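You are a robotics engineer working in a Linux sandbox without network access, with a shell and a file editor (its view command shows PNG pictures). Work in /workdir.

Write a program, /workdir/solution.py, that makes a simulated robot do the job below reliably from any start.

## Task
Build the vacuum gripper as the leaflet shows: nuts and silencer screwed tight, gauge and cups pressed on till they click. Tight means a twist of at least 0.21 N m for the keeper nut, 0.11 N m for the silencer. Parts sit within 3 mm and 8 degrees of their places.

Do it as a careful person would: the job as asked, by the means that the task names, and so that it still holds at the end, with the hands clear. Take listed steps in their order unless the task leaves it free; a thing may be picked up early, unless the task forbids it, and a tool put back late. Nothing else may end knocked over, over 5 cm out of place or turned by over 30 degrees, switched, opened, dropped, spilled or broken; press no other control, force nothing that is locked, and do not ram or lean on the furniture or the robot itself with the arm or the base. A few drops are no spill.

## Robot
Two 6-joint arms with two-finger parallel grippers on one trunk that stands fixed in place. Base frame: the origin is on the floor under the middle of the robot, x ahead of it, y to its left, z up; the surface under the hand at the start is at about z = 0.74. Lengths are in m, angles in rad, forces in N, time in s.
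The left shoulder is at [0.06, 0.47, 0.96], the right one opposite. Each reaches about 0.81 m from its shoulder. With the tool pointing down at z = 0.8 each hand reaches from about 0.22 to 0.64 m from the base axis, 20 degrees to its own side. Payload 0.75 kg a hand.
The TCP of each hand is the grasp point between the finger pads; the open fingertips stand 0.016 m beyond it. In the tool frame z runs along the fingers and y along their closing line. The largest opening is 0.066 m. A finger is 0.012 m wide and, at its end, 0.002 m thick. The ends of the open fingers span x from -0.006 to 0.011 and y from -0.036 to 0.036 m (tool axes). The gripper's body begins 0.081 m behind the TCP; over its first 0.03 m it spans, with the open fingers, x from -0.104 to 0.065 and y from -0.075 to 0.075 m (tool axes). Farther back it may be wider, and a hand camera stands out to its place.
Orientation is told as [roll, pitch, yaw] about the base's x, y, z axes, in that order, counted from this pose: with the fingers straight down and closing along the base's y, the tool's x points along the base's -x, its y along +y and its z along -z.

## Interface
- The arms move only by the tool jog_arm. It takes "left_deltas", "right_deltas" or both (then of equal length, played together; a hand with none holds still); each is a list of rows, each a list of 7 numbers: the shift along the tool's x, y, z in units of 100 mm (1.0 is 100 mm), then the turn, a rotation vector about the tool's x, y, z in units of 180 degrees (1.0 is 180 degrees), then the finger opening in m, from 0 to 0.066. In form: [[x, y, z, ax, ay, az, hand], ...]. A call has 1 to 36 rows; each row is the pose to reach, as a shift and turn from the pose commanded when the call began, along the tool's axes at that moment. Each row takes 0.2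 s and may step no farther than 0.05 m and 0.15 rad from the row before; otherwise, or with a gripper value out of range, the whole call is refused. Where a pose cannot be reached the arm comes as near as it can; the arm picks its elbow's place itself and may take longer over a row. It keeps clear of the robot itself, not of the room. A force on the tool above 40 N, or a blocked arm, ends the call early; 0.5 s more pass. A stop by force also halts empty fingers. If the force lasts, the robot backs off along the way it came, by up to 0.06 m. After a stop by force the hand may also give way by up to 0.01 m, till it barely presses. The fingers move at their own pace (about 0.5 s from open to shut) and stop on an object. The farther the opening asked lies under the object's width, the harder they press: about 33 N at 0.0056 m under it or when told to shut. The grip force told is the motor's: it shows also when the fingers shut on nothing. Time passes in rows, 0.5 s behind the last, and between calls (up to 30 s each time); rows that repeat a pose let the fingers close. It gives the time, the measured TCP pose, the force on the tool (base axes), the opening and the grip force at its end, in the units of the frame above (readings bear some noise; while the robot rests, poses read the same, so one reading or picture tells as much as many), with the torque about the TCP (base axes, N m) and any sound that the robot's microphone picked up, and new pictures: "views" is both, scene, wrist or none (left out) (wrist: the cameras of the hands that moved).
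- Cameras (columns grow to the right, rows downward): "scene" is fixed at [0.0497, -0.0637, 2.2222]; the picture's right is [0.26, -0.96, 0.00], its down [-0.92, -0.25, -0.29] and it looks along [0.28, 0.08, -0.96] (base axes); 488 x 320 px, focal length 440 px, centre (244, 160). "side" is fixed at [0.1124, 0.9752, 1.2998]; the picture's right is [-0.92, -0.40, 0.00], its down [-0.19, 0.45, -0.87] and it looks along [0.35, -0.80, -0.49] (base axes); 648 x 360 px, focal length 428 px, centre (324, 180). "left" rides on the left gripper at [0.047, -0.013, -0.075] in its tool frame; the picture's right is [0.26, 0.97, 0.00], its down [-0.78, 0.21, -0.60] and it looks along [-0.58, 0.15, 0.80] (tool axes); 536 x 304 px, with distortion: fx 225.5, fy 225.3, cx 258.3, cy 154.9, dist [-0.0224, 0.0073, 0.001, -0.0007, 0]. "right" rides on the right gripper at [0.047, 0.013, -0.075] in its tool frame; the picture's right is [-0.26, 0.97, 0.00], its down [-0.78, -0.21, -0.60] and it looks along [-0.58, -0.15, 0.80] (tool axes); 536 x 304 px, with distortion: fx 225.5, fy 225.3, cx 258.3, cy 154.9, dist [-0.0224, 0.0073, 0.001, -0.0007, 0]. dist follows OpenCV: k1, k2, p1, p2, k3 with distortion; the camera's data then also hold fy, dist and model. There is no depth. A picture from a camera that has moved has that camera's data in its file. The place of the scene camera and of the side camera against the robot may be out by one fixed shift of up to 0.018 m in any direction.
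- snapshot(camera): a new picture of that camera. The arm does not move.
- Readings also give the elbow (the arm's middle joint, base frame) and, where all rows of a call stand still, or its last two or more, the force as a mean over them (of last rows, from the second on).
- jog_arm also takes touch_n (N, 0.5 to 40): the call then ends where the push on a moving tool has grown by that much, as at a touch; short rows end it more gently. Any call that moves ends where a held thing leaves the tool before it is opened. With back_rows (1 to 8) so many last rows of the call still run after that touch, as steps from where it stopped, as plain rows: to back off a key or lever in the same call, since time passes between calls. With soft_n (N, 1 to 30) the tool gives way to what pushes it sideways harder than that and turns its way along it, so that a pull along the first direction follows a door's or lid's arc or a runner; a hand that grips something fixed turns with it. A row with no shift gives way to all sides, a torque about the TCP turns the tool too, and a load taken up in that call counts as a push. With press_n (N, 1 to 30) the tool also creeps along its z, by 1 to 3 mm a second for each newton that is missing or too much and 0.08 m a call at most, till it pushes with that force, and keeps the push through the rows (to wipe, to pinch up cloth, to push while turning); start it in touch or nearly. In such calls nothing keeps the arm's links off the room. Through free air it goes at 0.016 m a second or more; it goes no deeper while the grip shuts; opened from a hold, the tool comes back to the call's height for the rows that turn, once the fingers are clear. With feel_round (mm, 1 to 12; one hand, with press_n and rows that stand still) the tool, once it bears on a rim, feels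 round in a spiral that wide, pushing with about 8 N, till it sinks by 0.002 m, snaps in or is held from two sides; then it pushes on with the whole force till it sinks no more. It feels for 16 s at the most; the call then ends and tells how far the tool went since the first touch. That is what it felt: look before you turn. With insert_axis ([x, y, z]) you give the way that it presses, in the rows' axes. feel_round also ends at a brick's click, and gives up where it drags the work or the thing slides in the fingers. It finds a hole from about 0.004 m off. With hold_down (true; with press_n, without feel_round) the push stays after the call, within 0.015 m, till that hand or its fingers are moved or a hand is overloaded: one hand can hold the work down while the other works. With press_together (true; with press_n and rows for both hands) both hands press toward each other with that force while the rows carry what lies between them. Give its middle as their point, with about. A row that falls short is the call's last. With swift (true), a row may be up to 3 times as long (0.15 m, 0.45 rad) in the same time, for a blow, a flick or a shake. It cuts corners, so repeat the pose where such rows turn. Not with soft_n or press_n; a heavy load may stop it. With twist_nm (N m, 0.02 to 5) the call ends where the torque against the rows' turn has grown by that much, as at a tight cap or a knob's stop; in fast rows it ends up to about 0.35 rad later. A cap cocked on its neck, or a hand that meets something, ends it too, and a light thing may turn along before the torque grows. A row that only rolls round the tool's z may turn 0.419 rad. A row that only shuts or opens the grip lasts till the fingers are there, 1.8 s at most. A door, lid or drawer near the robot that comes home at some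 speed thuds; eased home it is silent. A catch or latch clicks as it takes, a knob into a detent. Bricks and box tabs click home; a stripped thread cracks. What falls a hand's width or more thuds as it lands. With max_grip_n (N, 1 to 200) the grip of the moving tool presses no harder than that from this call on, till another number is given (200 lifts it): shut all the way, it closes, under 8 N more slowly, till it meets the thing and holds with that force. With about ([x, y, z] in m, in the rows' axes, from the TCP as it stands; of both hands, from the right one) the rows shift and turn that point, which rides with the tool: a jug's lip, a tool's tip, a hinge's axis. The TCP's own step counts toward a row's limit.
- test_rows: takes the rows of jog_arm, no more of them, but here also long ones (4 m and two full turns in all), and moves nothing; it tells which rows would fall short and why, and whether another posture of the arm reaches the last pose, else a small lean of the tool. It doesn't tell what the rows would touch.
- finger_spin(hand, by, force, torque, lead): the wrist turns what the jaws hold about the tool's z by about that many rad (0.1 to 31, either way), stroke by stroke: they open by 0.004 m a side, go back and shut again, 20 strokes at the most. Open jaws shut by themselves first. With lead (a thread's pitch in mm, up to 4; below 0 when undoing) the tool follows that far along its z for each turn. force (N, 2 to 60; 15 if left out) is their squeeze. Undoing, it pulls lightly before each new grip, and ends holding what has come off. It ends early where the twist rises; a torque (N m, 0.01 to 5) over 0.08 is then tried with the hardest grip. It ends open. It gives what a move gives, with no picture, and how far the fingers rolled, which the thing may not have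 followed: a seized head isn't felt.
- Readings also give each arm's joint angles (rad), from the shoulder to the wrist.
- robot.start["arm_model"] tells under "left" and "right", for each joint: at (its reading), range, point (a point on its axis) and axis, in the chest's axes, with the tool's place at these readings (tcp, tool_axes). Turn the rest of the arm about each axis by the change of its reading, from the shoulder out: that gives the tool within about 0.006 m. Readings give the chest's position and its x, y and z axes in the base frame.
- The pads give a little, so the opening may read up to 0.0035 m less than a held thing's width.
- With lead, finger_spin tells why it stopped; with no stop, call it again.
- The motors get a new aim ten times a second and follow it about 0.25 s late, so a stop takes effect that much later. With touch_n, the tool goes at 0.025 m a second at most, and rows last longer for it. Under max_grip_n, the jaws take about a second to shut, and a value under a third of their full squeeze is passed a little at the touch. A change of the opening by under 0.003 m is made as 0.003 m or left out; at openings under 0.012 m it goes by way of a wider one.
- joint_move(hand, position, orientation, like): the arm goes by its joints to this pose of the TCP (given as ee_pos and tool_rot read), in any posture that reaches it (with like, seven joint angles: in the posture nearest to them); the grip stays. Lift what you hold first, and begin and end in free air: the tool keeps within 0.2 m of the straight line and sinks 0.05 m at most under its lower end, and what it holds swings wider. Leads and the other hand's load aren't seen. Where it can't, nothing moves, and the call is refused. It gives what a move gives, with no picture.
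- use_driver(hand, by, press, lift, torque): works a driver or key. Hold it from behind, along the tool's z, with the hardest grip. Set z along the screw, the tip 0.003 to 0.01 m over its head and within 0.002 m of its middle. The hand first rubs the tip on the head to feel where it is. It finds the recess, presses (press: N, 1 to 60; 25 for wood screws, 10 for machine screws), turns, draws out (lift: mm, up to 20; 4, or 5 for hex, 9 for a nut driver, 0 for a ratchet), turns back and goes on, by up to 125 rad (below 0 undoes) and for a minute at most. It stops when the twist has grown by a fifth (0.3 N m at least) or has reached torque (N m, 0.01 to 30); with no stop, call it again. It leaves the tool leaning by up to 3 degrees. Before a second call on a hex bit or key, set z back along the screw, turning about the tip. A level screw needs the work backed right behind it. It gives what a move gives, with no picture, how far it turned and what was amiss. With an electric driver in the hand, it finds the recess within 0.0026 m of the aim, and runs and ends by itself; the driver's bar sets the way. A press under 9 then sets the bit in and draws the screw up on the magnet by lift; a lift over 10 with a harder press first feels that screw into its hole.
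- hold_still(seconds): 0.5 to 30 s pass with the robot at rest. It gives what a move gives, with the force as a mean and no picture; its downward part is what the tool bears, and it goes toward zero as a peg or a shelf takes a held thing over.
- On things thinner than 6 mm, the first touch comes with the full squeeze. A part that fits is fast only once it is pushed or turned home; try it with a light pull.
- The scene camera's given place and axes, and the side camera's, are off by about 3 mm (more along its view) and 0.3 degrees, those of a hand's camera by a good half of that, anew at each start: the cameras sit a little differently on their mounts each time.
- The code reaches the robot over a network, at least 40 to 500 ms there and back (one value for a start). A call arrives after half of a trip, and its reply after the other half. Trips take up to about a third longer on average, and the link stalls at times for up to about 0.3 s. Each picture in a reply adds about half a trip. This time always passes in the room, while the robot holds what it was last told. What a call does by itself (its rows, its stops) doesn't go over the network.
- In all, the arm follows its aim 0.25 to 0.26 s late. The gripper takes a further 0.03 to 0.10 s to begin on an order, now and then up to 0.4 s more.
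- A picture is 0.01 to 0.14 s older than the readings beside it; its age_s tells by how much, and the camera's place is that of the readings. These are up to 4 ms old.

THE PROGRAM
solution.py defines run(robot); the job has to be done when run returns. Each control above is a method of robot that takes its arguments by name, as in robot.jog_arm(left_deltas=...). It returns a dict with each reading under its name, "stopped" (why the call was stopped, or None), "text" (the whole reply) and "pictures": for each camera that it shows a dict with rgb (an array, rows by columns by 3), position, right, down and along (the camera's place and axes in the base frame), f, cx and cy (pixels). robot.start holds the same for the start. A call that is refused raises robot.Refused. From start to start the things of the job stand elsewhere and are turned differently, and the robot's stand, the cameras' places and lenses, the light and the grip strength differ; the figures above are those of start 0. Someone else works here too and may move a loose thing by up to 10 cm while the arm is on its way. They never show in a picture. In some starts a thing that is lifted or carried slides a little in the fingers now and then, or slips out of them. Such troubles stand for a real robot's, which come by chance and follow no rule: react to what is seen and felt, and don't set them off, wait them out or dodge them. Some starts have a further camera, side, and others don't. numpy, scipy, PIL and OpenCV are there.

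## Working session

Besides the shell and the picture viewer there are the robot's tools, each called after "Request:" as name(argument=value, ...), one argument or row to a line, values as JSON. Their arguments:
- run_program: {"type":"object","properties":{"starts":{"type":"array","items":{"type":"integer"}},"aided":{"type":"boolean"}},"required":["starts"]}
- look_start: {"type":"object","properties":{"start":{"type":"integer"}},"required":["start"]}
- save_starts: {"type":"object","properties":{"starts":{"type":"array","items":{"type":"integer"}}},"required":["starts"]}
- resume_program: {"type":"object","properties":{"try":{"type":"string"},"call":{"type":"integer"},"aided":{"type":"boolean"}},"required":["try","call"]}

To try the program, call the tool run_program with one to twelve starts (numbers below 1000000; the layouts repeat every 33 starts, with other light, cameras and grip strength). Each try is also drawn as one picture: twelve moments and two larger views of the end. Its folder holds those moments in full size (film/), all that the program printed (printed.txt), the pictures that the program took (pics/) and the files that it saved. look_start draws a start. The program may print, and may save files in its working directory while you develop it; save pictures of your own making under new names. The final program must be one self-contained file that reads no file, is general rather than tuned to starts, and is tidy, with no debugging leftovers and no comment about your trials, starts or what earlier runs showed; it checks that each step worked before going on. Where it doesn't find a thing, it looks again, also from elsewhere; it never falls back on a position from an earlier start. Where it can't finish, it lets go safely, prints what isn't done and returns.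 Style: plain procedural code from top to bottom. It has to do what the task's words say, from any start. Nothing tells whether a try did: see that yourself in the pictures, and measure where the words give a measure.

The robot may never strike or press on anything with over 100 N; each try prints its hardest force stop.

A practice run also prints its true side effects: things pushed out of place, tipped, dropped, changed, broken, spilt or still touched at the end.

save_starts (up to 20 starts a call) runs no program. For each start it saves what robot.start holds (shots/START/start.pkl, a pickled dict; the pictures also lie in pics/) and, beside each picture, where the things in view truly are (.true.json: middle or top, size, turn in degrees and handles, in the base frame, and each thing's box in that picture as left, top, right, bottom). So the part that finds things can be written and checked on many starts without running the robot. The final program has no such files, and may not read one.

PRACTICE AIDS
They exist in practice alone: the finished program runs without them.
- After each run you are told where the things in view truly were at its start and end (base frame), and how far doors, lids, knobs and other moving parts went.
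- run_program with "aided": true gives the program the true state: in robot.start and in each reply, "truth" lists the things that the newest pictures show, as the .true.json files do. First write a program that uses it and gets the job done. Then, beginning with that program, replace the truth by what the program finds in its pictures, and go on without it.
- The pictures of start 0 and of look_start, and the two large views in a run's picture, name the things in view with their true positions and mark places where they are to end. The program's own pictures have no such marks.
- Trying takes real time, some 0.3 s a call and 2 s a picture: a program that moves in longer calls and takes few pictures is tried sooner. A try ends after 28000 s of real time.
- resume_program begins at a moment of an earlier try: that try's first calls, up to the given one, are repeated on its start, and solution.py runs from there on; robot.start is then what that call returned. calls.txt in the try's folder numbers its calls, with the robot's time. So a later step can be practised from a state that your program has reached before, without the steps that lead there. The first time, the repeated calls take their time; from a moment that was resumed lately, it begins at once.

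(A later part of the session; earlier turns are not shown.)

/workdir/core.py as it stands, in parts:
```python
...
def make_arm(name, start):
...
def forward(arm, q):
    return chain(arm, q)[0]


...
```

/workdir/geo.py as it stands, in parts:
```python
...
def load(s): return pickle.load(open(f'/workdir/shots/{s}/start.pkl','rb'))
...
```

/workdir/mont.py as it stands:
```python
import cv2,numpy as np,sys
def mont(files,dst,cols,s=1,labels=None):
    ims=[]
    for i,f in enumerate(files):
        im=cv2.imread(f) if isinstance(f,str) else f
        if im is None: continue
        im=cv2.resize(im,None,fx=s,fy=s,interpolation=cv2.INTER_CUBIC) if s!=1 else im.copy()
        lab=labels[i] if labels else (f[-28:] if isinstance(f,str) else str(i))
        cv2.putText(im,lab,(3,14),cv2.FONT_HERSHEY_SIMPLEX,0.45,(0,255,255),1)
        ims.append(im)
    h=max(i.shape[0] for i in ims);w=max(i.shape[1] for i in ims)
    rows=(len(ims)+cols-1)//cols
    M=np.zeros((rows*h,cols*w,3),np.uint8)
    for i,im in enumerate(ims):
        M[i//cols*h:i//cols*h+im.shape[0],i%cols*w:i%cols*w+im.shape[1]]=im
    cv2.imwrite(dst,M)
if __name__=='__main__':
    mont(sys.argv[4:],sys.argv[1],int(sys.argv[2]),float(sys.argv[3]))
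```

View /workdir/v/a.png

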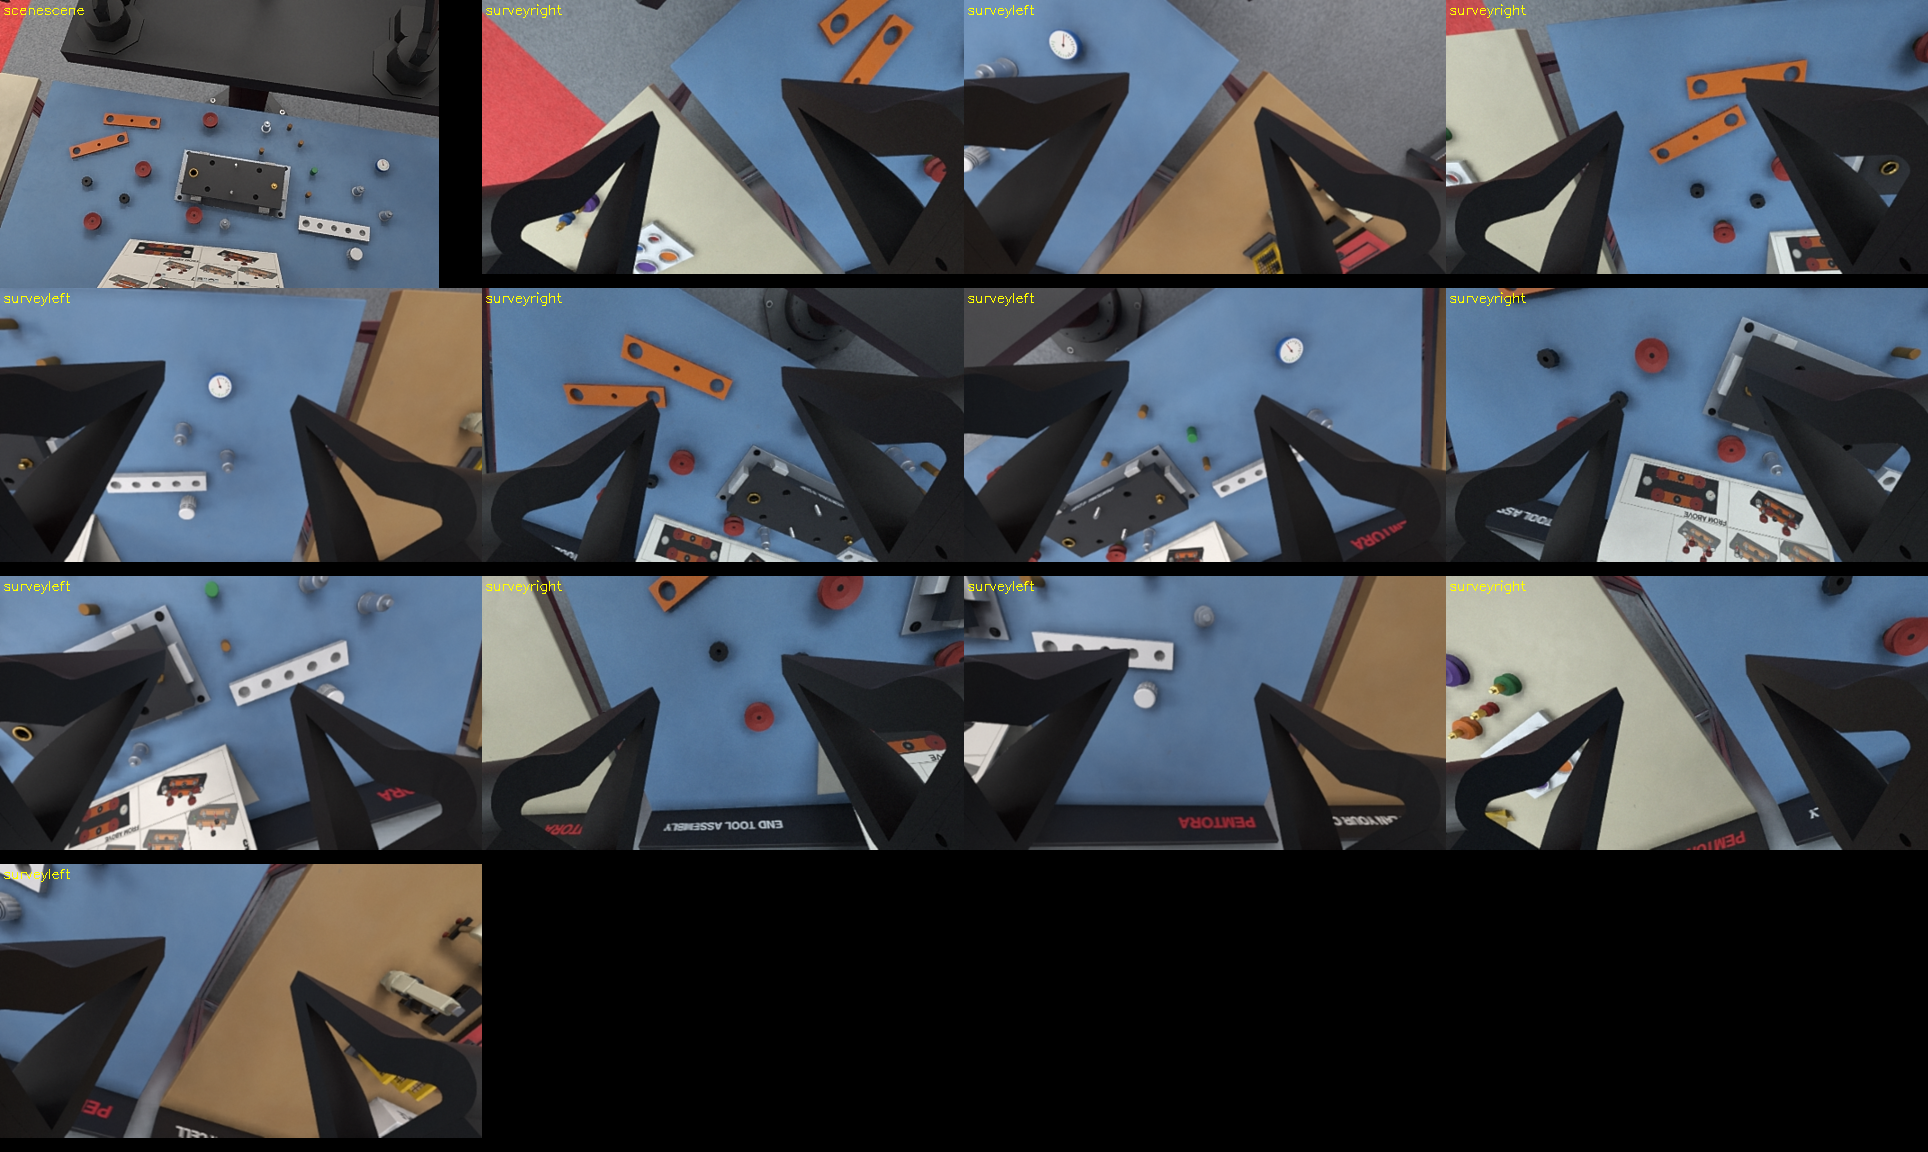

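View /workdir/v/b.png

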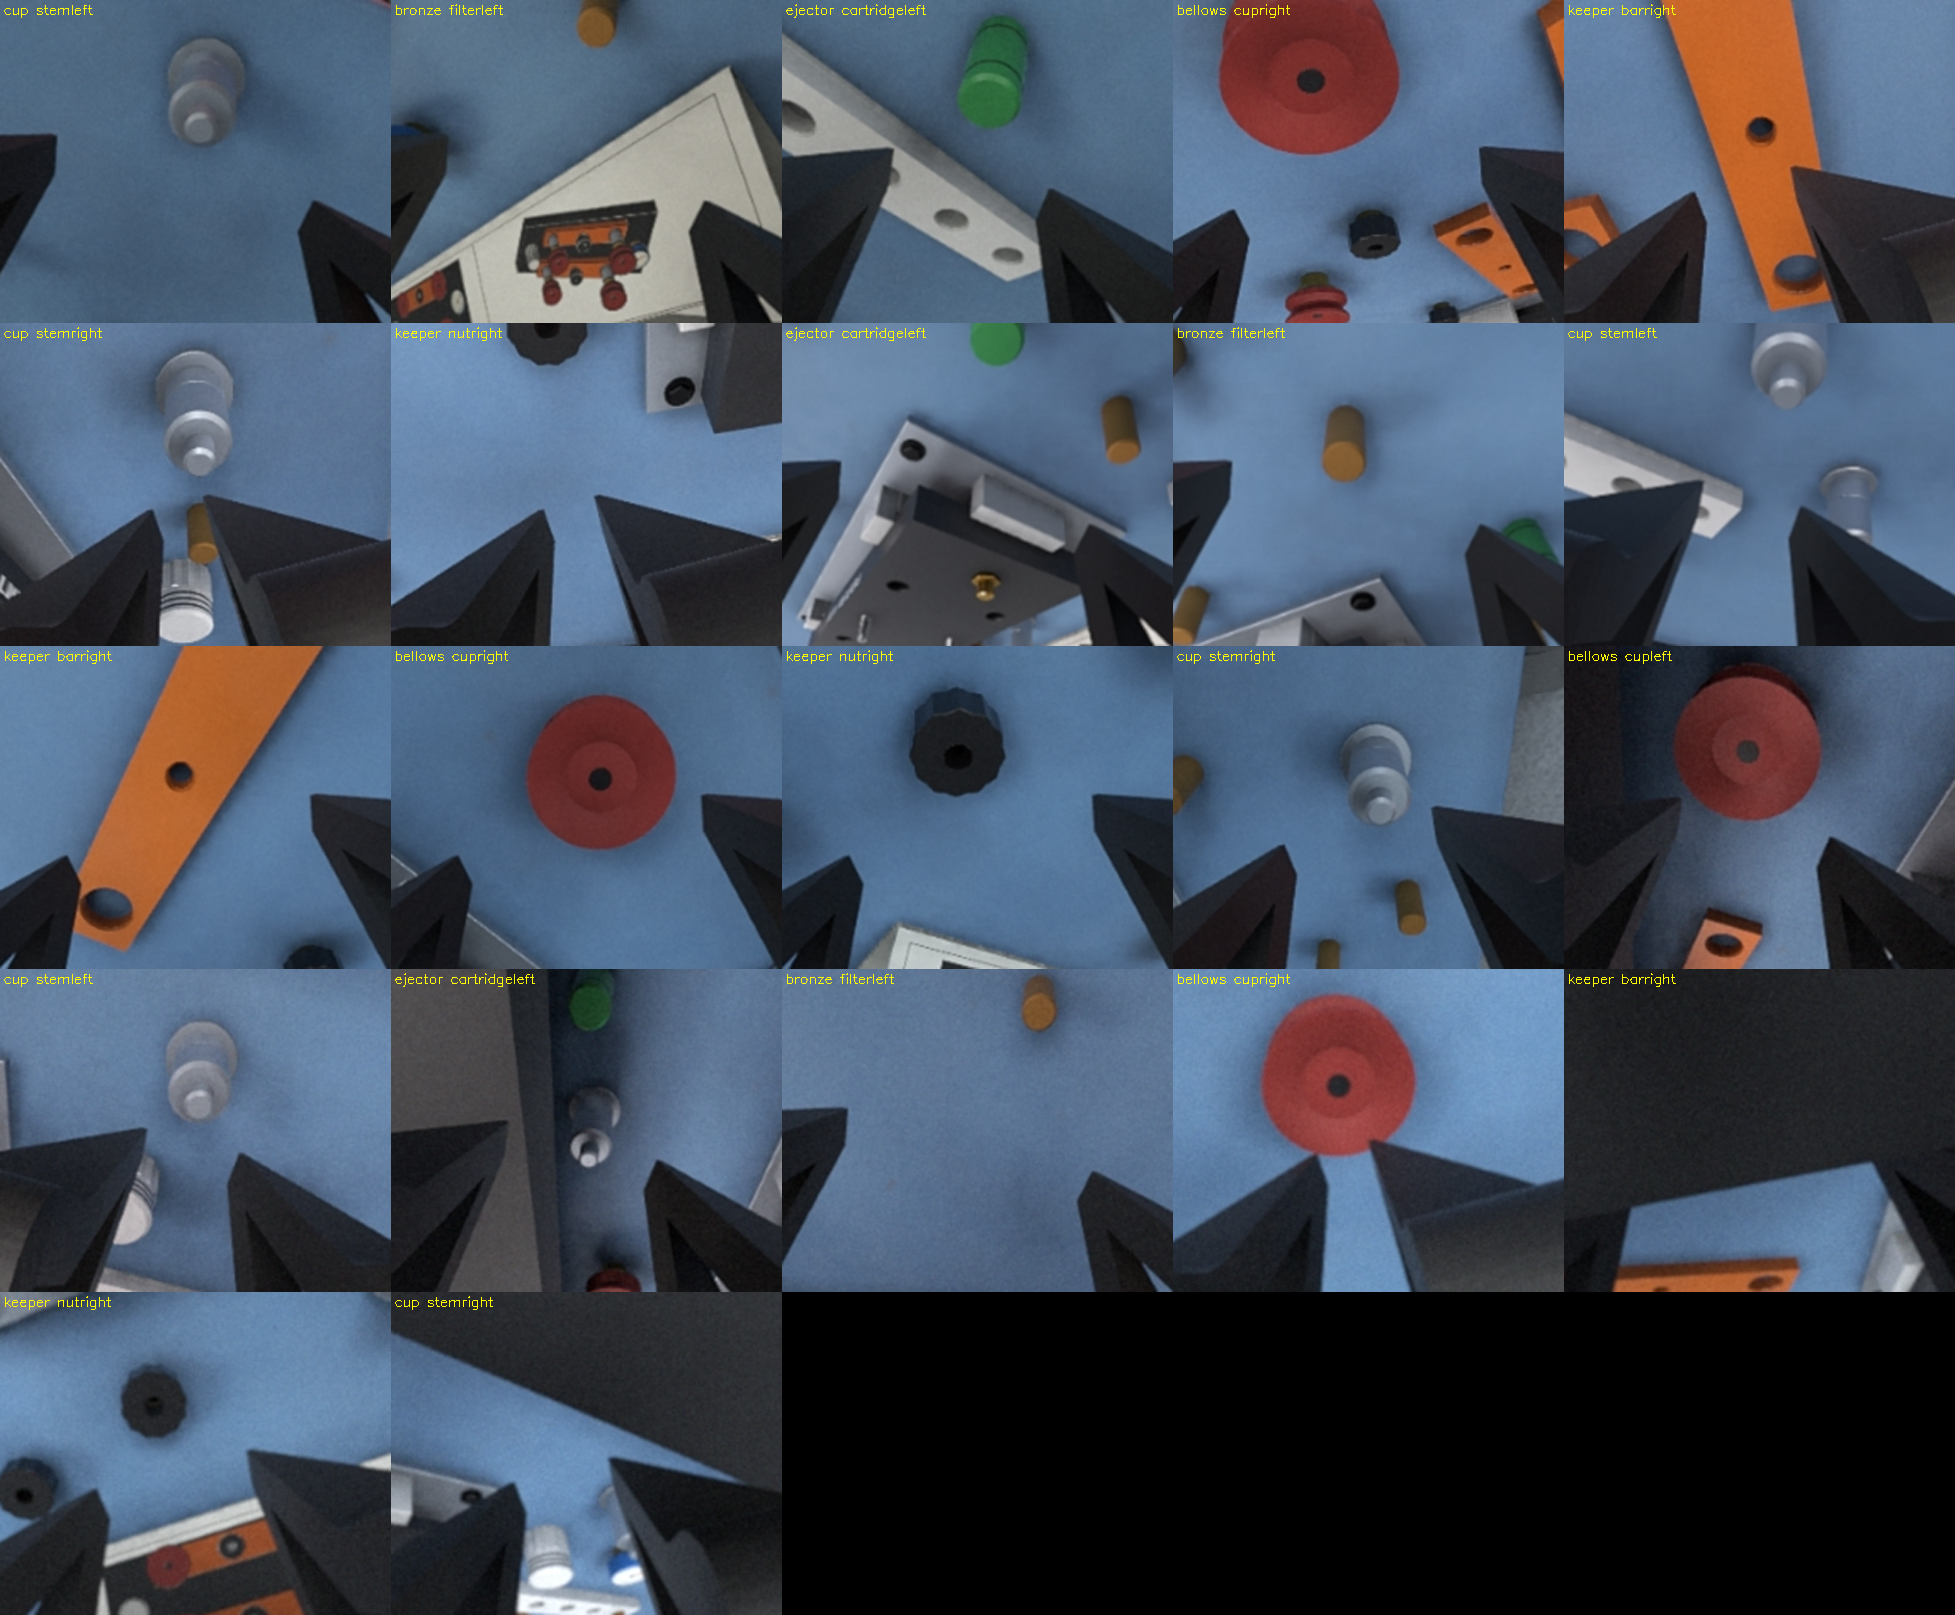

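```bash
cd /workdir; python3 - <<'E'
import pickle,cv2,numpy as np,geo
from core import *
from mont import mont
np.set_printoptions(precision=3,suppress=True,linewidth=150)
for s in (0,4,12):
  L=pickle.load(open(f'runs/007_start{s}/log.pkl','rb'))
  A={h:make_arm(h,L[0]['r']) for h in('left','right')}
  for i,e in enumerate(L):
    x=[l for l in e['r']['text'].split('\n') if 'reach' in l or 'clear' in l or 'short' in l]
    if x or e['r']['stopped']:
        h=x[0].split()[0]
        print(s,i,e['tag'],x,e['r']['stopped'],forward(A[h],e['cmd'][h])[:3,3],forward(A[h],e['cmd'][h])[:3,2],e['r'][h+'_ee_pos'])
ims=[]
for s in (12,2,14):
    S=geo.load(s)
    for c in('side',):
        p=S['pictures'][c];im=p['rgb'][...,::-1].copy();im=(255*(im/255.)**0.7).astype(np.uint8)
        ims.append(im)
mont(ims,'v/a.png',3,1,['']*9)
E
```

```text
12 54 ejector cartridge ["left hand out of reach, approached as far as the arm can: row 5 (row 5: the arm would meet the robot's body; short by 0.02 m and 0.0 rad)"] stopped in row 5 (left hand): the arm was blocked (arm near the robot's body); the commanded pose is now the measured one [0.194 0.185 0.812] [-0.056 -0.184 -0.981] [0.1985, 0.1744, 0.8748]
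12 111 cup stem ["right hand out of reach, approached as far as the arm can: row 4 (row 4: the arm would meet the robot's body; short by 0.011 m and 0.0 rad)"] None [0.196 0.121 0.83 ] [ 0.296  0.371 -0.88 ] [0.1966, 0.1257, 0.8475]
```

View /workdir/v/a.png

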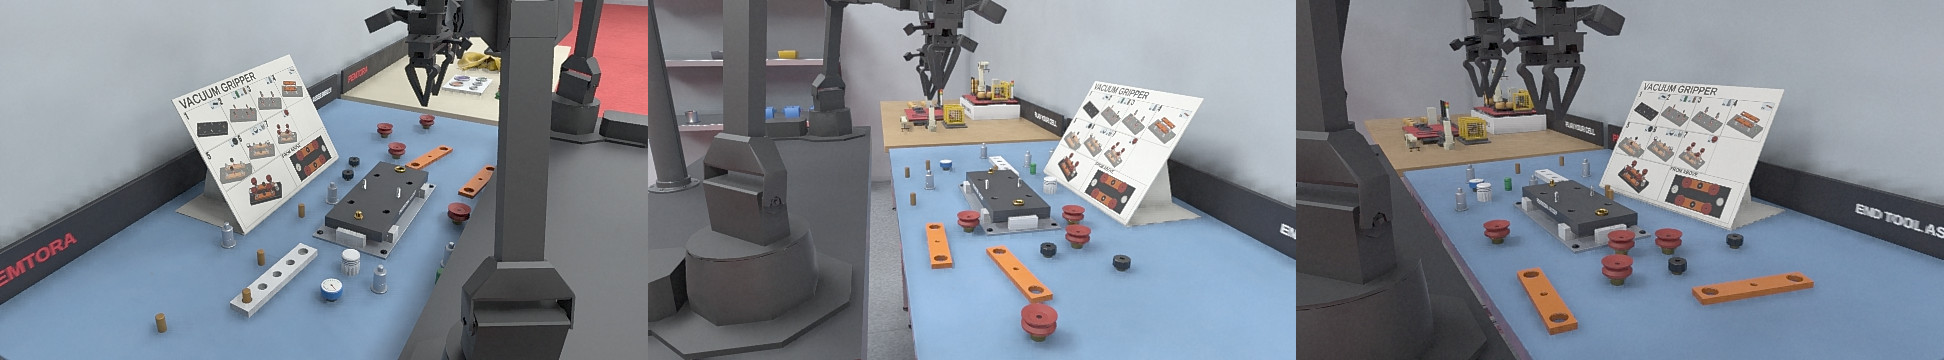

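```bash
cd /workdir; ls; cat src/a_base.py; cat dev1.py; cat build.py
```

```text
__pycache__
build.py
core.py
dev1.py
geo.py
kin.py
mont.py
pics
plot.py
runs
shots
solution.py
src
start0
up.py
v
xlib.py
import math

import cv2
import numpy as np
from scipy.spatial.transform import Rotation

UP = np.array([0.0, 0.0, 1.0])
DOWN = np.diag([-1.0, 1.0, -1.0])
JOINTS = [0, 1, 3, 4, 5, 6]
TABLE = 0.74

world = {}


# ---------------------------------------------------------------- geometry

def unit(v):
    return v / (np.linalg.norm(v, axis=-1, keepdims=True) + 1e-12)


def turn(vector):
    return cv2.Rodrigues(np.asarray(vector, float))[0]


def turn_vector(R):
    return Rotation.from_matrix(R).as_rotvec()


def about_y(a):
    c, s = math.cos(a), math.sin(a)
    return np.array([[c, 0, s], [0, 1, 0], [-s, 0, c]])


def about_z(a):
    c, s = math.cos(a), math.sin(a)
    return np.array([[c, -s, 0], [s, c, 0], [0, 0, 1]])


def pose(p, R=np.eye(3)):
    T = np.eye(4)
    T[:3, :3], T[:3, 3] = R, p
    return T


def inverse(T):
    return pose(-T[:3, :3].T @ T[:3, 3], T[:3, :3].T)


def apply(T, points):
    return np.asarray(points) @ T[:3, :3].T + T[:3, 3]


def shifted(T, d):
    return pose(T[:3, 3] + d, T[:3, :3])


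def nudged(T, d, centre):
    """T shifted by d[:3] and turned by d[3:] about centre."""
    R = turn(d[3:])
    return pose(R @ (T[:3, 3] - centre) + centre + d[:3], R @ T[:3, :3])


def between(A, B, s):
    R = A[:3, :3] @ turn(s * turn_vector(A[:3, :3].T @ B[:3, :3]))
    return pose(A[:3, 3] + s * (B[:3, 3] - A[:3, 3]), R)


def apart(A, B):
    return np.linalg.norm(A[:3, 3] - B[:3, 3]), np.linalg.norm(turn_vector(A[:3, :3].T @ B[:3, :3]))


def wrap(a):
    return (a + math.pi) % (2 * math.pi) - math.pi


def hand_axes(heading, lean):
    """Fingers closing level and leaning by lean from straight down toward heading."""
    return about_z(heading) @ about_y(-lean) @ DOWN


# -------------------------------------------------------------- kinematics

def make_arm(name, start):
    model = start["arm_model"][name]
    points = np.array(model["point"]) + np.round(start["chest position"], 3)
    at = np.array(model["at"])[JOINTS]
    sign = float(np.sign(model["axis"][0][2]))
    upper = (about_z(sign * at[0]) @ about_y(at[1])).T @ (points[3] - points[1])
    arm = {
        "name": name, "sign": sign, "shoulder": points[1], "upper": upper * [1, 0, 1],
        "fore": np.linalg.norm(points[5] - points[3]),
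        "tool": np.linalg.norm(np.array(model["tcp"]) - model["point"][5]),
        "range": np.array(model["range"])[JOINTS],
        "q": at, "way": np.zeros(6), "command": at.copy(), "grip": OPEN, "held": None,
    }
    picture = start["pictures"][name]
    arm["mount"] = inverse(read_pose(arm, start)) @ camera_pose(picture)
    return arm


def read_pose(arm, reply):
    R = Rotation.from_euler("xyz", reply[arm["name"] + "_tool_rot"]).as_matrix() @ DOWN
    return pose(reply[arm["name"] + "_ee_pos"], R)


def camera_pose(picture):
    axes = np.array([picture["right"], picture["down"], picture["along"]], float).T
    return pose(picture["position"], Rotation.from_matrix(axes).as_matrix())


def chain(arm, q):
    """The tool's pose and each joint's axis and a point on it."""
    s = arm["sign"]
    R0 = about_z(s * q[0])
    elbow = arm["shoulder"] + R0 @ about_y(q[1]) @ arm["upper"]
    R2 = R0 @ about_y(q[1] + q[2])
    wrist = elbow + arm["fore"] * R2[:, 2]
    R4 = R2 @ about_z(s * q[3]) @ about_y(q[4])
    R = R4 @ about_z(s * q[5])
    axes = np.array([s * UP, R0[:, 1], R0[:, 1], s * R2[:, 2], R4[:, 1], s * R[:, 2]])
    points = np.array([arm["shoulder"], arm["shoulder"], elbow, wrist, wrist, wrist])
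    return pose(wrist + arm["tool"] * R[:, 2], R), axes, points


def forward(arm, q):
    return chain(arm, q)[0]


def jacobian(arm, q, point=None):
    T, axes, points = chain(arm, q)
    return np.vstack([np.cross(axes, (T[:3, 3] if point is None else point) - points).T, axes.T])


def solve(arm, T):
    """The joint angles (elbow up, wrist bent down) that give the tool's pose T, or None."""
    s = arm["sign"]
    x, y, z = T[:3, 3] - arm["tool"] * T[:3, 2] - arm["shoulder"]
    a, b = math.hypot(arm["upper"][0], arm["upper"][2]), arm["fore"]
    crank = math.atan2(arm["upper"][0], arm["upper"][2])
    c = (x * x + y * y + z * z - a * a - b * b) / (2 * a * b)
    if abs(c) > 1:
        return None
    bend = math.acos(c)
    waist = math.atan2(y, x)
    shoulder = math.atan2(math.hypot(x, y), z) - math.atan2(b * math.sin(bend), a + b * c) - crank
    W = (about_z(waist) @ about_y(shoulder + bend + crank)).T @ T[:3, :3]
    return np.array([s * waist, shoulder, bend + crank, s * math.atan2(W[1, 2], W[0, 2]),
                     math.acos(min(1.0, max(-1.0, W[2, 2]))), s * math.atan2(W[2, 1], -W[2, 0])])


OPEN = 0.066
from core import *
import pickle,time
LOG=[]
def jog(robot,arms,goals,views=None,tag='',rest=2,grip=None):
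    """joint-space straight moves without compensation"""
    n=1
    for a,q in zip(arms,goals):
        for n1 in range(1,200):
            Ts=[forward(a,a['command']+(q-a['command'])*k/n1) for k in range(n1+1)]
            d=np.array([apart(A,B) for A,B in zip(Ts,Ts[1:])]).max(0)
            if d[0]<0.04 and d[1]<0.14: break
        n=max(n,n1)
    paths=[[a['command']+(q-a['command'])*min(k,n)/n for k in range(1,n+1+rest)] for a,q in zip(arms,goals)]
    q0=[a['command'].copy() for a in arms]
    for i in range(0,n+rest,36):
        kw={}
        for a,path in zip(arms,paths):
            if grip is not None: a['grip']=grip
            I=inverse(forward(a,a['command']))
            rows=[]
            for q in path[i:i+36]:
                D=I@forward(a,q);rows.append([*map(float,D[:3,3]*10),*map(float,turn_vector(D[:3,:3])/np.pi),a['grip']])
            kw[a['name']+'_deltas']=rows;a['command']=path[i:i+36][-1]
        if views and i+36>=n+rest: kw['views']=views
        r=robot.jog_arm(**kw)
    LOG.append(dict(tag=tag,r=r,cmd={a['name']:a['command'] for a in arms},q0={a['name']:q for a,q in zip(arms,q0)}))
    return r
def project(p,X):
    import geo
    return geo.proj(p,X)
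def find_plate(p):
    import geo
    im=geo.ortho(p,0.788,0.25,0.7,-0.4,0.45,0.002).astype(np.float32).mean(2)
    im=np.log(im+10)
    t=np.zeros((80,165),np.float32);t[10:70,10:155]=-1
    R=cv2.matchTemplate(im,t-t.mean(),cv2.TM_CCOEFF_NORMED)
    _,v,_,(c,r)=cv2.minMaxLoc(R)
    return np.array([0.7-(r+39.5)*0.002,0.45-(c+82)*0.002,0.788]),v
def ok(a,T,q4=0.35):
    q=solve(a,T)
    return q if q is not None and q[2]>0.6 and q[4]>q4 and abs(q[3])<1.5 and abs(q[5])<2.6 and q[2]<2.9 else None
def collect(robot,seed=0,nplate=14):
    st=robot.start;LOG.append(dict(tag='start',r=st))
    rng=np.random.default_rng(int(st['left_ee_pos'][0]*1e4))
    A=[make_arm(h,st) for h in('left','right')]
    try:
        park=[np.array([-1.2,-0.45,2.0,0,1.59,0.0]) for a in A]
        jog(robot,A,park,tag='park')
        r=robot.snapshot(camera='scene');LOG.append(dict(tag='scene',r=r))
        c,v=find_plate(r['pictures']['scene']);LOG[-1]['plate']=c
        for w,rr in [(-0.45,0.25),(0.15,0.25),(0.7,0.28),(0.55,0.48),(0.1,0.48),(-0.35,0.48)]:
            g=[solve(a,pose(a['shoulder']+[rr*np.cos(w),a['sign']*rr*np.sin(w),0.03],hand_axes(a['sign']*w,-0.15))) for a in A]
            jog(robot,A,g,views='wrist',tag='survey')
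        jog(robot,A,park,tag='park')
        for a,pk in zip(A,park):
            def hover(T,tag):
                q=ok(a,T)
                cur=forward(a,a['command'])
                if apart(cur,T)[0]>0.12 or apart(cur,T)[1]>0.7:
                    for U in (cur,T):
                        for dz in (0.97,0.94,0.91):
                            qq=ok(a,shifted(U,UP*max(0,dz-U[2,3])),0.2)
                            if qq is not None: jog(robot,[a],[qq],tag='via',rest=0);break
                jog(robot,[a],[q],views='wrist',tag=tag,grip=float(rng.choice([0.066,0.066,0.04,0.025,0.014])))
            n=0
            for k in range(3000):
                p=c+[rng.uniform(-0.08,0.04),rng.uniform(-0.12,0.12),rng.uniform(0.065,0.15)]
                d=p-a['shoulder'];T=pose(p,hand_axes(np.arctan2(d[1],d[0])+rng.uniform(-1.2,1.2),rng.uniform(-0.1,0.65)))
                if ok(a,T) is None or apply(T,[-0.104,0,-0.081])[0]>0.66: continue
                hover(T,'plate');n+=1
                if n>=nplate: break
            things=[t for t in st.get('truth',[])]
            mine=[t for t in things if np.hypot(*(t['centre']-a['shoulder'])[:2])<0.62]
            seen=set()
            for i in rng.permutation(len(mine)):
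                t=mine[i]
                if t['name'] in seen: continue
                for k in range(300):
                    p=np.array(t['centre']);p[2]=max(0.805,t['foot_top_z'][1]+0.04)
                    d=p-a['shoulder'];T=pose(p,hand_axes(np.arctan2(d[1],d[0])+rng.uniform(-0.8,0.8),rng.uniform(0,0.5)))
                    if abs(p[0]-c[0])<0.15 and abs(p[1]-c[1])<0.24: T[2,3]=0.85
                    if ok(a,T) is None or apply(T,[-0.104,0,-0.081])[0]>0.68: continue
                    hover(T,t['name']);seen.add(t['name']);break
            cur=forward(a,a['command']);qq=ok(a,shifted(cur,UP*0.08),0.1)
            if qq is not None: jog(robot,[a],[qq],tag='via',rest=0,grip=0.066)
            jog(robot,[a],[pk],tag='park',grip=0.066)
    finally:
        pickle.dump(LOG,open('log.pkl','wb'))
import glob,sys
def build(dst='/workdir/core.py'):
    s='\n\n'.join(open(f).read().rstrip('\n')+'\n' for f in sorted(glob.glob('/workdir/src/*.py')))
    open(dst,'w').write(s)
if __name__=='__main__': build(*sys.argv[1:])
```

```bash
cd /workdir; cat geo.py mont.py plot.py; ls runs; ls v | head -100; cat shots/0/pics/000_scene.true.json | head -60
```

```text
import numpy as np,cv2,pickle,json
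def load(s): return pickle.load(open(f'/workdir/shots/{s}/start.pkl','rb'))
def ray(p,u,v):
    x=np.array([[[u,v]]],float)
    K=np.array([[p['f'],0,p['cx']],[0,p.get('fy',p['f']),p['cy']],[0,0,1]])
    n=cv2.undistortPoints(x,K,np.array(p.get('dist',np.zeros(5)),float))[0,0]
    d=n[0]*np.array(p['right'])+n[1]*np.array(p['down'])+np.array(p['along'])
    return np.array(p['position']),d/np.linalg.norm(d)
def onz(p,u,v,z):
    o,d=ray(p,u,v);return o+d*(z-o[2])/d[2]
def tri(rs):
    A=np.zeros((3,3));b=np.zeros(3)
    for o,d in rs:
        M=np.eye(3)-np.outer(d,d);A+=M;b+=M@o
    return np.linalg.solve(A,b)
def proj(p,X):
    X=np.atleast_2d(X)-np.array(p['position'])
    x=X@np.array(p['right']);y=X@np.array(p['down']);z=X@np.array(p['along'])
    x=x/z;y=y/z
    if 'dist' in p:
        k1,k2,p1,p2,k3=p['dist'];r2=x*x+y*y;g=1+k1*r2+k2*r2*r2
        x,y=x*g+2*p1*x*y+p2*(r2+2*x*x),y*g+p1*(r2+2*y*y)+2*p2*x*y
    return np.stack([p['f']*x+p['cx'],p.get('fy',p['f'])*y+p['cy']],-1)
def truth(s,c='scene'): return json.load(open(f'/workdir/shots/{s}/pics/000_{c}.true.json'))['things']
def ortho(p,z,x0=0.15,x1=0.9,y0=-0.6,y1=0.75,res=0.002):
    xs=np.arange(x1,x0,-res);ys=np.arange(y1,y0,-res)
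    Xg,Yg=np.meshgrid(xs,ys,indexing='ij')
    uv=proj(p,np.stack([Xg.ravel(),Yg.ravel(),np.full(Xg.size,z)],1)).reshape(*Xg.shape,2).astype(np.float32)
    return cv2.remap(p['rgb'],uv[...,0],uv[...,1],cv2.INTER_CUBIC)
import cv2,numpy as np,sys
def mont(files,dst,cols,s=1,labels=None):
    ims=[]
    for i,f in enumerate(files):
        im=cv2.imread(f) if isinstance(f,str) else f
        if im is None: continue
        im=cv2.resize(im,None,fx=s,fy=s,interpolation=cv2.INTER_CUBIC) if s!=1 else im.copy()
        lab=labels[i] if labels else (f[-28:] if isinstance(f,str) else str(i))
        cv2.putText(im,lab,(3,14),cv2.FONT_HERSHEY_SIMPLEX,0.45,(0,255,255),1)
        ims.append(im)
    h=max(i.shape[0] for i in ims);w=max(i.shape[1] for i in ims)
    rows=(len(ims)+cols-1)//cols
    M=np.zeros((rows*h,cols*w,3),np.uint8)
    for i,im in enumerate(ims):
        M[i//cols*h:i//cols*h+im.shape[0],i%cols*w:i%cols*w+im.shape[1]]=im
    cv2.imwrite(dst,M)
if __name__=='__main__':
    mont(sys.argv[4:],sys.argv[1],int(sys.argv[2]),float(sys.argv[3]))
import cv2,numpy as np
def plot(series,w=600,h=250,title='',dots=True,yr=None):
    im=np.full((h,w,3),255,np.uint8)
    cols=[(200,0,0),(0,0,220),(0,150,0),(200,0,200),(0,150,200),(100,100,100),(0,0,0)]
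    series=[s if isinstance(s,tuple) else (np.arange(len(s)),s) for s in series]
    xs=np.concatenate([s[0] for s in series]);ys=np.concatenate([s[1] for s in series])
    x0,x1=xs.min(),xs.max();y0,y1=yr or (ys.min(),ys.max())
    f=lambda x,y:(int(45+(x-x0)/(x1-x0+1e-12)*(w-55)),int(h-20-(y-y0)/(y1-y0+1e-12)*(h-40)))
    for y in np.linspace(y0,y1,5):
        cv2.line(im,f(x0,y),f(x1,y),(220,220,220));cv2.putText(im,'%.3g'%y,(0,f(x0,y)[1]),0,0.35,(0,0,0))
    for x in np.linspace(x0,x1,5): cv2.putText(im,'%.3g'%x,(f(x,y0)[0]-15,h-4),0,0.35,(0,0,0))
    if y0<0<y1: cv2.line(im,f(x0,0),f(x1,0),(150,150,150))
    for k,(x,y) in enumerate(series):
        P=[f(a,b) for a,b in zip(x,y)]
        if dots!='only': cv2.polylines(im,[np.array(P)],False,cols[k%7],1,cv2.LINE_AA)
        if dots:
            for p in P: cv2.circle(im,p,2,cols[k%7],-1)
    cv2.putText(im,title,(100,12),0,0.45,(0,0,0))
    return im
003_start0
004_start0
005_start0
005_start1
006_start0
007_start0
007_start12
007_start4
a.png
b.png
{"time_s": 0.0, "things": [{"name": "bronze filter", "centre": [0.628, 0.326, 0.755], "size": [0.014, 0.014, 0.03], "yaw": 137.0, "tilt": 0, "foot_top_z": [0.74, 0.77]}, {"name": "cup stem", "centre": [0.276, 0.515, 0.765], "size": [0.03, 0.03, 0.05], "yaw": -95.0, "tilt": 0, "foot_top_z": [0.74, 0.79]}, {"name": "bronze filter", "centre": [0.464, 0.302, 0.755], "size": [0.014, 0.014, 0.03], "yaw": -126.0, "tilt": 0, "foot_top_z": [0.74, 0.77]}, {"name": "cup stem", "centre": [0.57, 0.592, 0.765], "size": [0.03, 0.03, 0.05], "yaw": 141.0, "tilt": 0, "foot_top_z": [0.74, 0.79], "box": [105, 90, 115, 101]}, {"name": "bronze filter", "centre": [0.332, 0.14, 0.755], "size": [0.014, 0.014, 0.03], "yaw": -10.0, "tilt": 0, "foot_top_z": [0.74, 0.77]}, {"name": "cup stem", "centre":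 [0.392, 0.415, 0.765], "size": [0.03, 0.03, 0.05], "yaw": -36.0, "tilt": 0, "foot_top_z": [0.74, 0.79], "box": [135, 148, 145, 159]}, {"name": "bronze filter", "centre": [0.456, 0.509, 0.755], "size": [0.014, 0.014, 0.03], "yaw": -3.0, "tilt": 0, "foot_top_z": [0.74, 0.77]}, {"name": "cup stem", "centre": [0.319, 0.08, 0.765], "size": [0.03, 0.03, 0.05], "yaw": 104.0, "tilt": 0, "foot_top_z": [0.74, 0.79], "box": [221, 193, 230, 203]}, {"name": "keeper bar", "centre": [0.418, -0.158, 0.745], "size": [0.18, 0.036, 0.01], "yaw": 83.0, "tilt": 0, "foot_top_z": [0.74, 0.75], "box": [274, 175, 319, 203]}, {"name": "keeper bar", "centre": [0.315, -0.249, 0.745], "size": [0.18, 0.036, 0.01], "yaw": 85.0, "tilt": 0, "foot_top_z": [0.74, 0.75], "box": [292, 211, 346, 240]}, {"name": "ejector cartridge", "centre": [0.497, 0.405, 0.756], "size": [0.018, 0.018, 0.032], "yaw": 8.0, "tilt": 0, "foot_top_z": [0.74, 0.772], "box": [149, 123, 155, 130]}, {"name": "bellows cup", "centre": [0.6, 0.092, 0.758], "size": [0.048, 0.048, 0.036], "yaw": -62.0, "tilt": 0, "foot_top_z": [0.74, 0.776], "box": [237, 114, 251, 129]}, {"name": "bellows cup", "centre": [0.667, -0.318, 0.758], "size": [0.048, 0.048, 0.036], "yaw": 82.0, "tilt": 0, "foot_top_z": [0.74, 0.776], "box": [354, 126, 369, 141]}, {"name": "bellows cup", "centre": [0.38, -0.397, 0.758], "size": [0.048, 0.048, 0.036], "yaw": 1.0, "tilt": 0, "foot_top_z": [0.74, 0.776], "box": [362, 210, 375, 225]}, {"name": "bellows cup", "centre": [0.527, -0.261, 0.758], "size": [0.048, 0.048, 0.036], "yaw": -42.0, "tilt": 0, "foot_top_z": [0.74, 0.776], "box": [330, 159, 344, 172]}, {"name": "keeper nut", "centre": [0.508, -0.102, 0.75], "size": [0.03, 0.03, 0.021], "yaw": 4.0, "tilt": 0, "foot_top_z": [0.74, 0.761]}]}
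```

```bash
cd /workdir; ls start0/pics pics; python mont.py v/a.png 2 1.4 start0/pics/000_scene.png start0/pics/000_side.png start0/pics/000_left.png start0/pics/000_right.png
```

```text
pics:

start0/pics:
000_left.json
000_left.png
000_right.json
000_right.png
000_scene.json
000_scene.png
000_side.json
000_side.png
```

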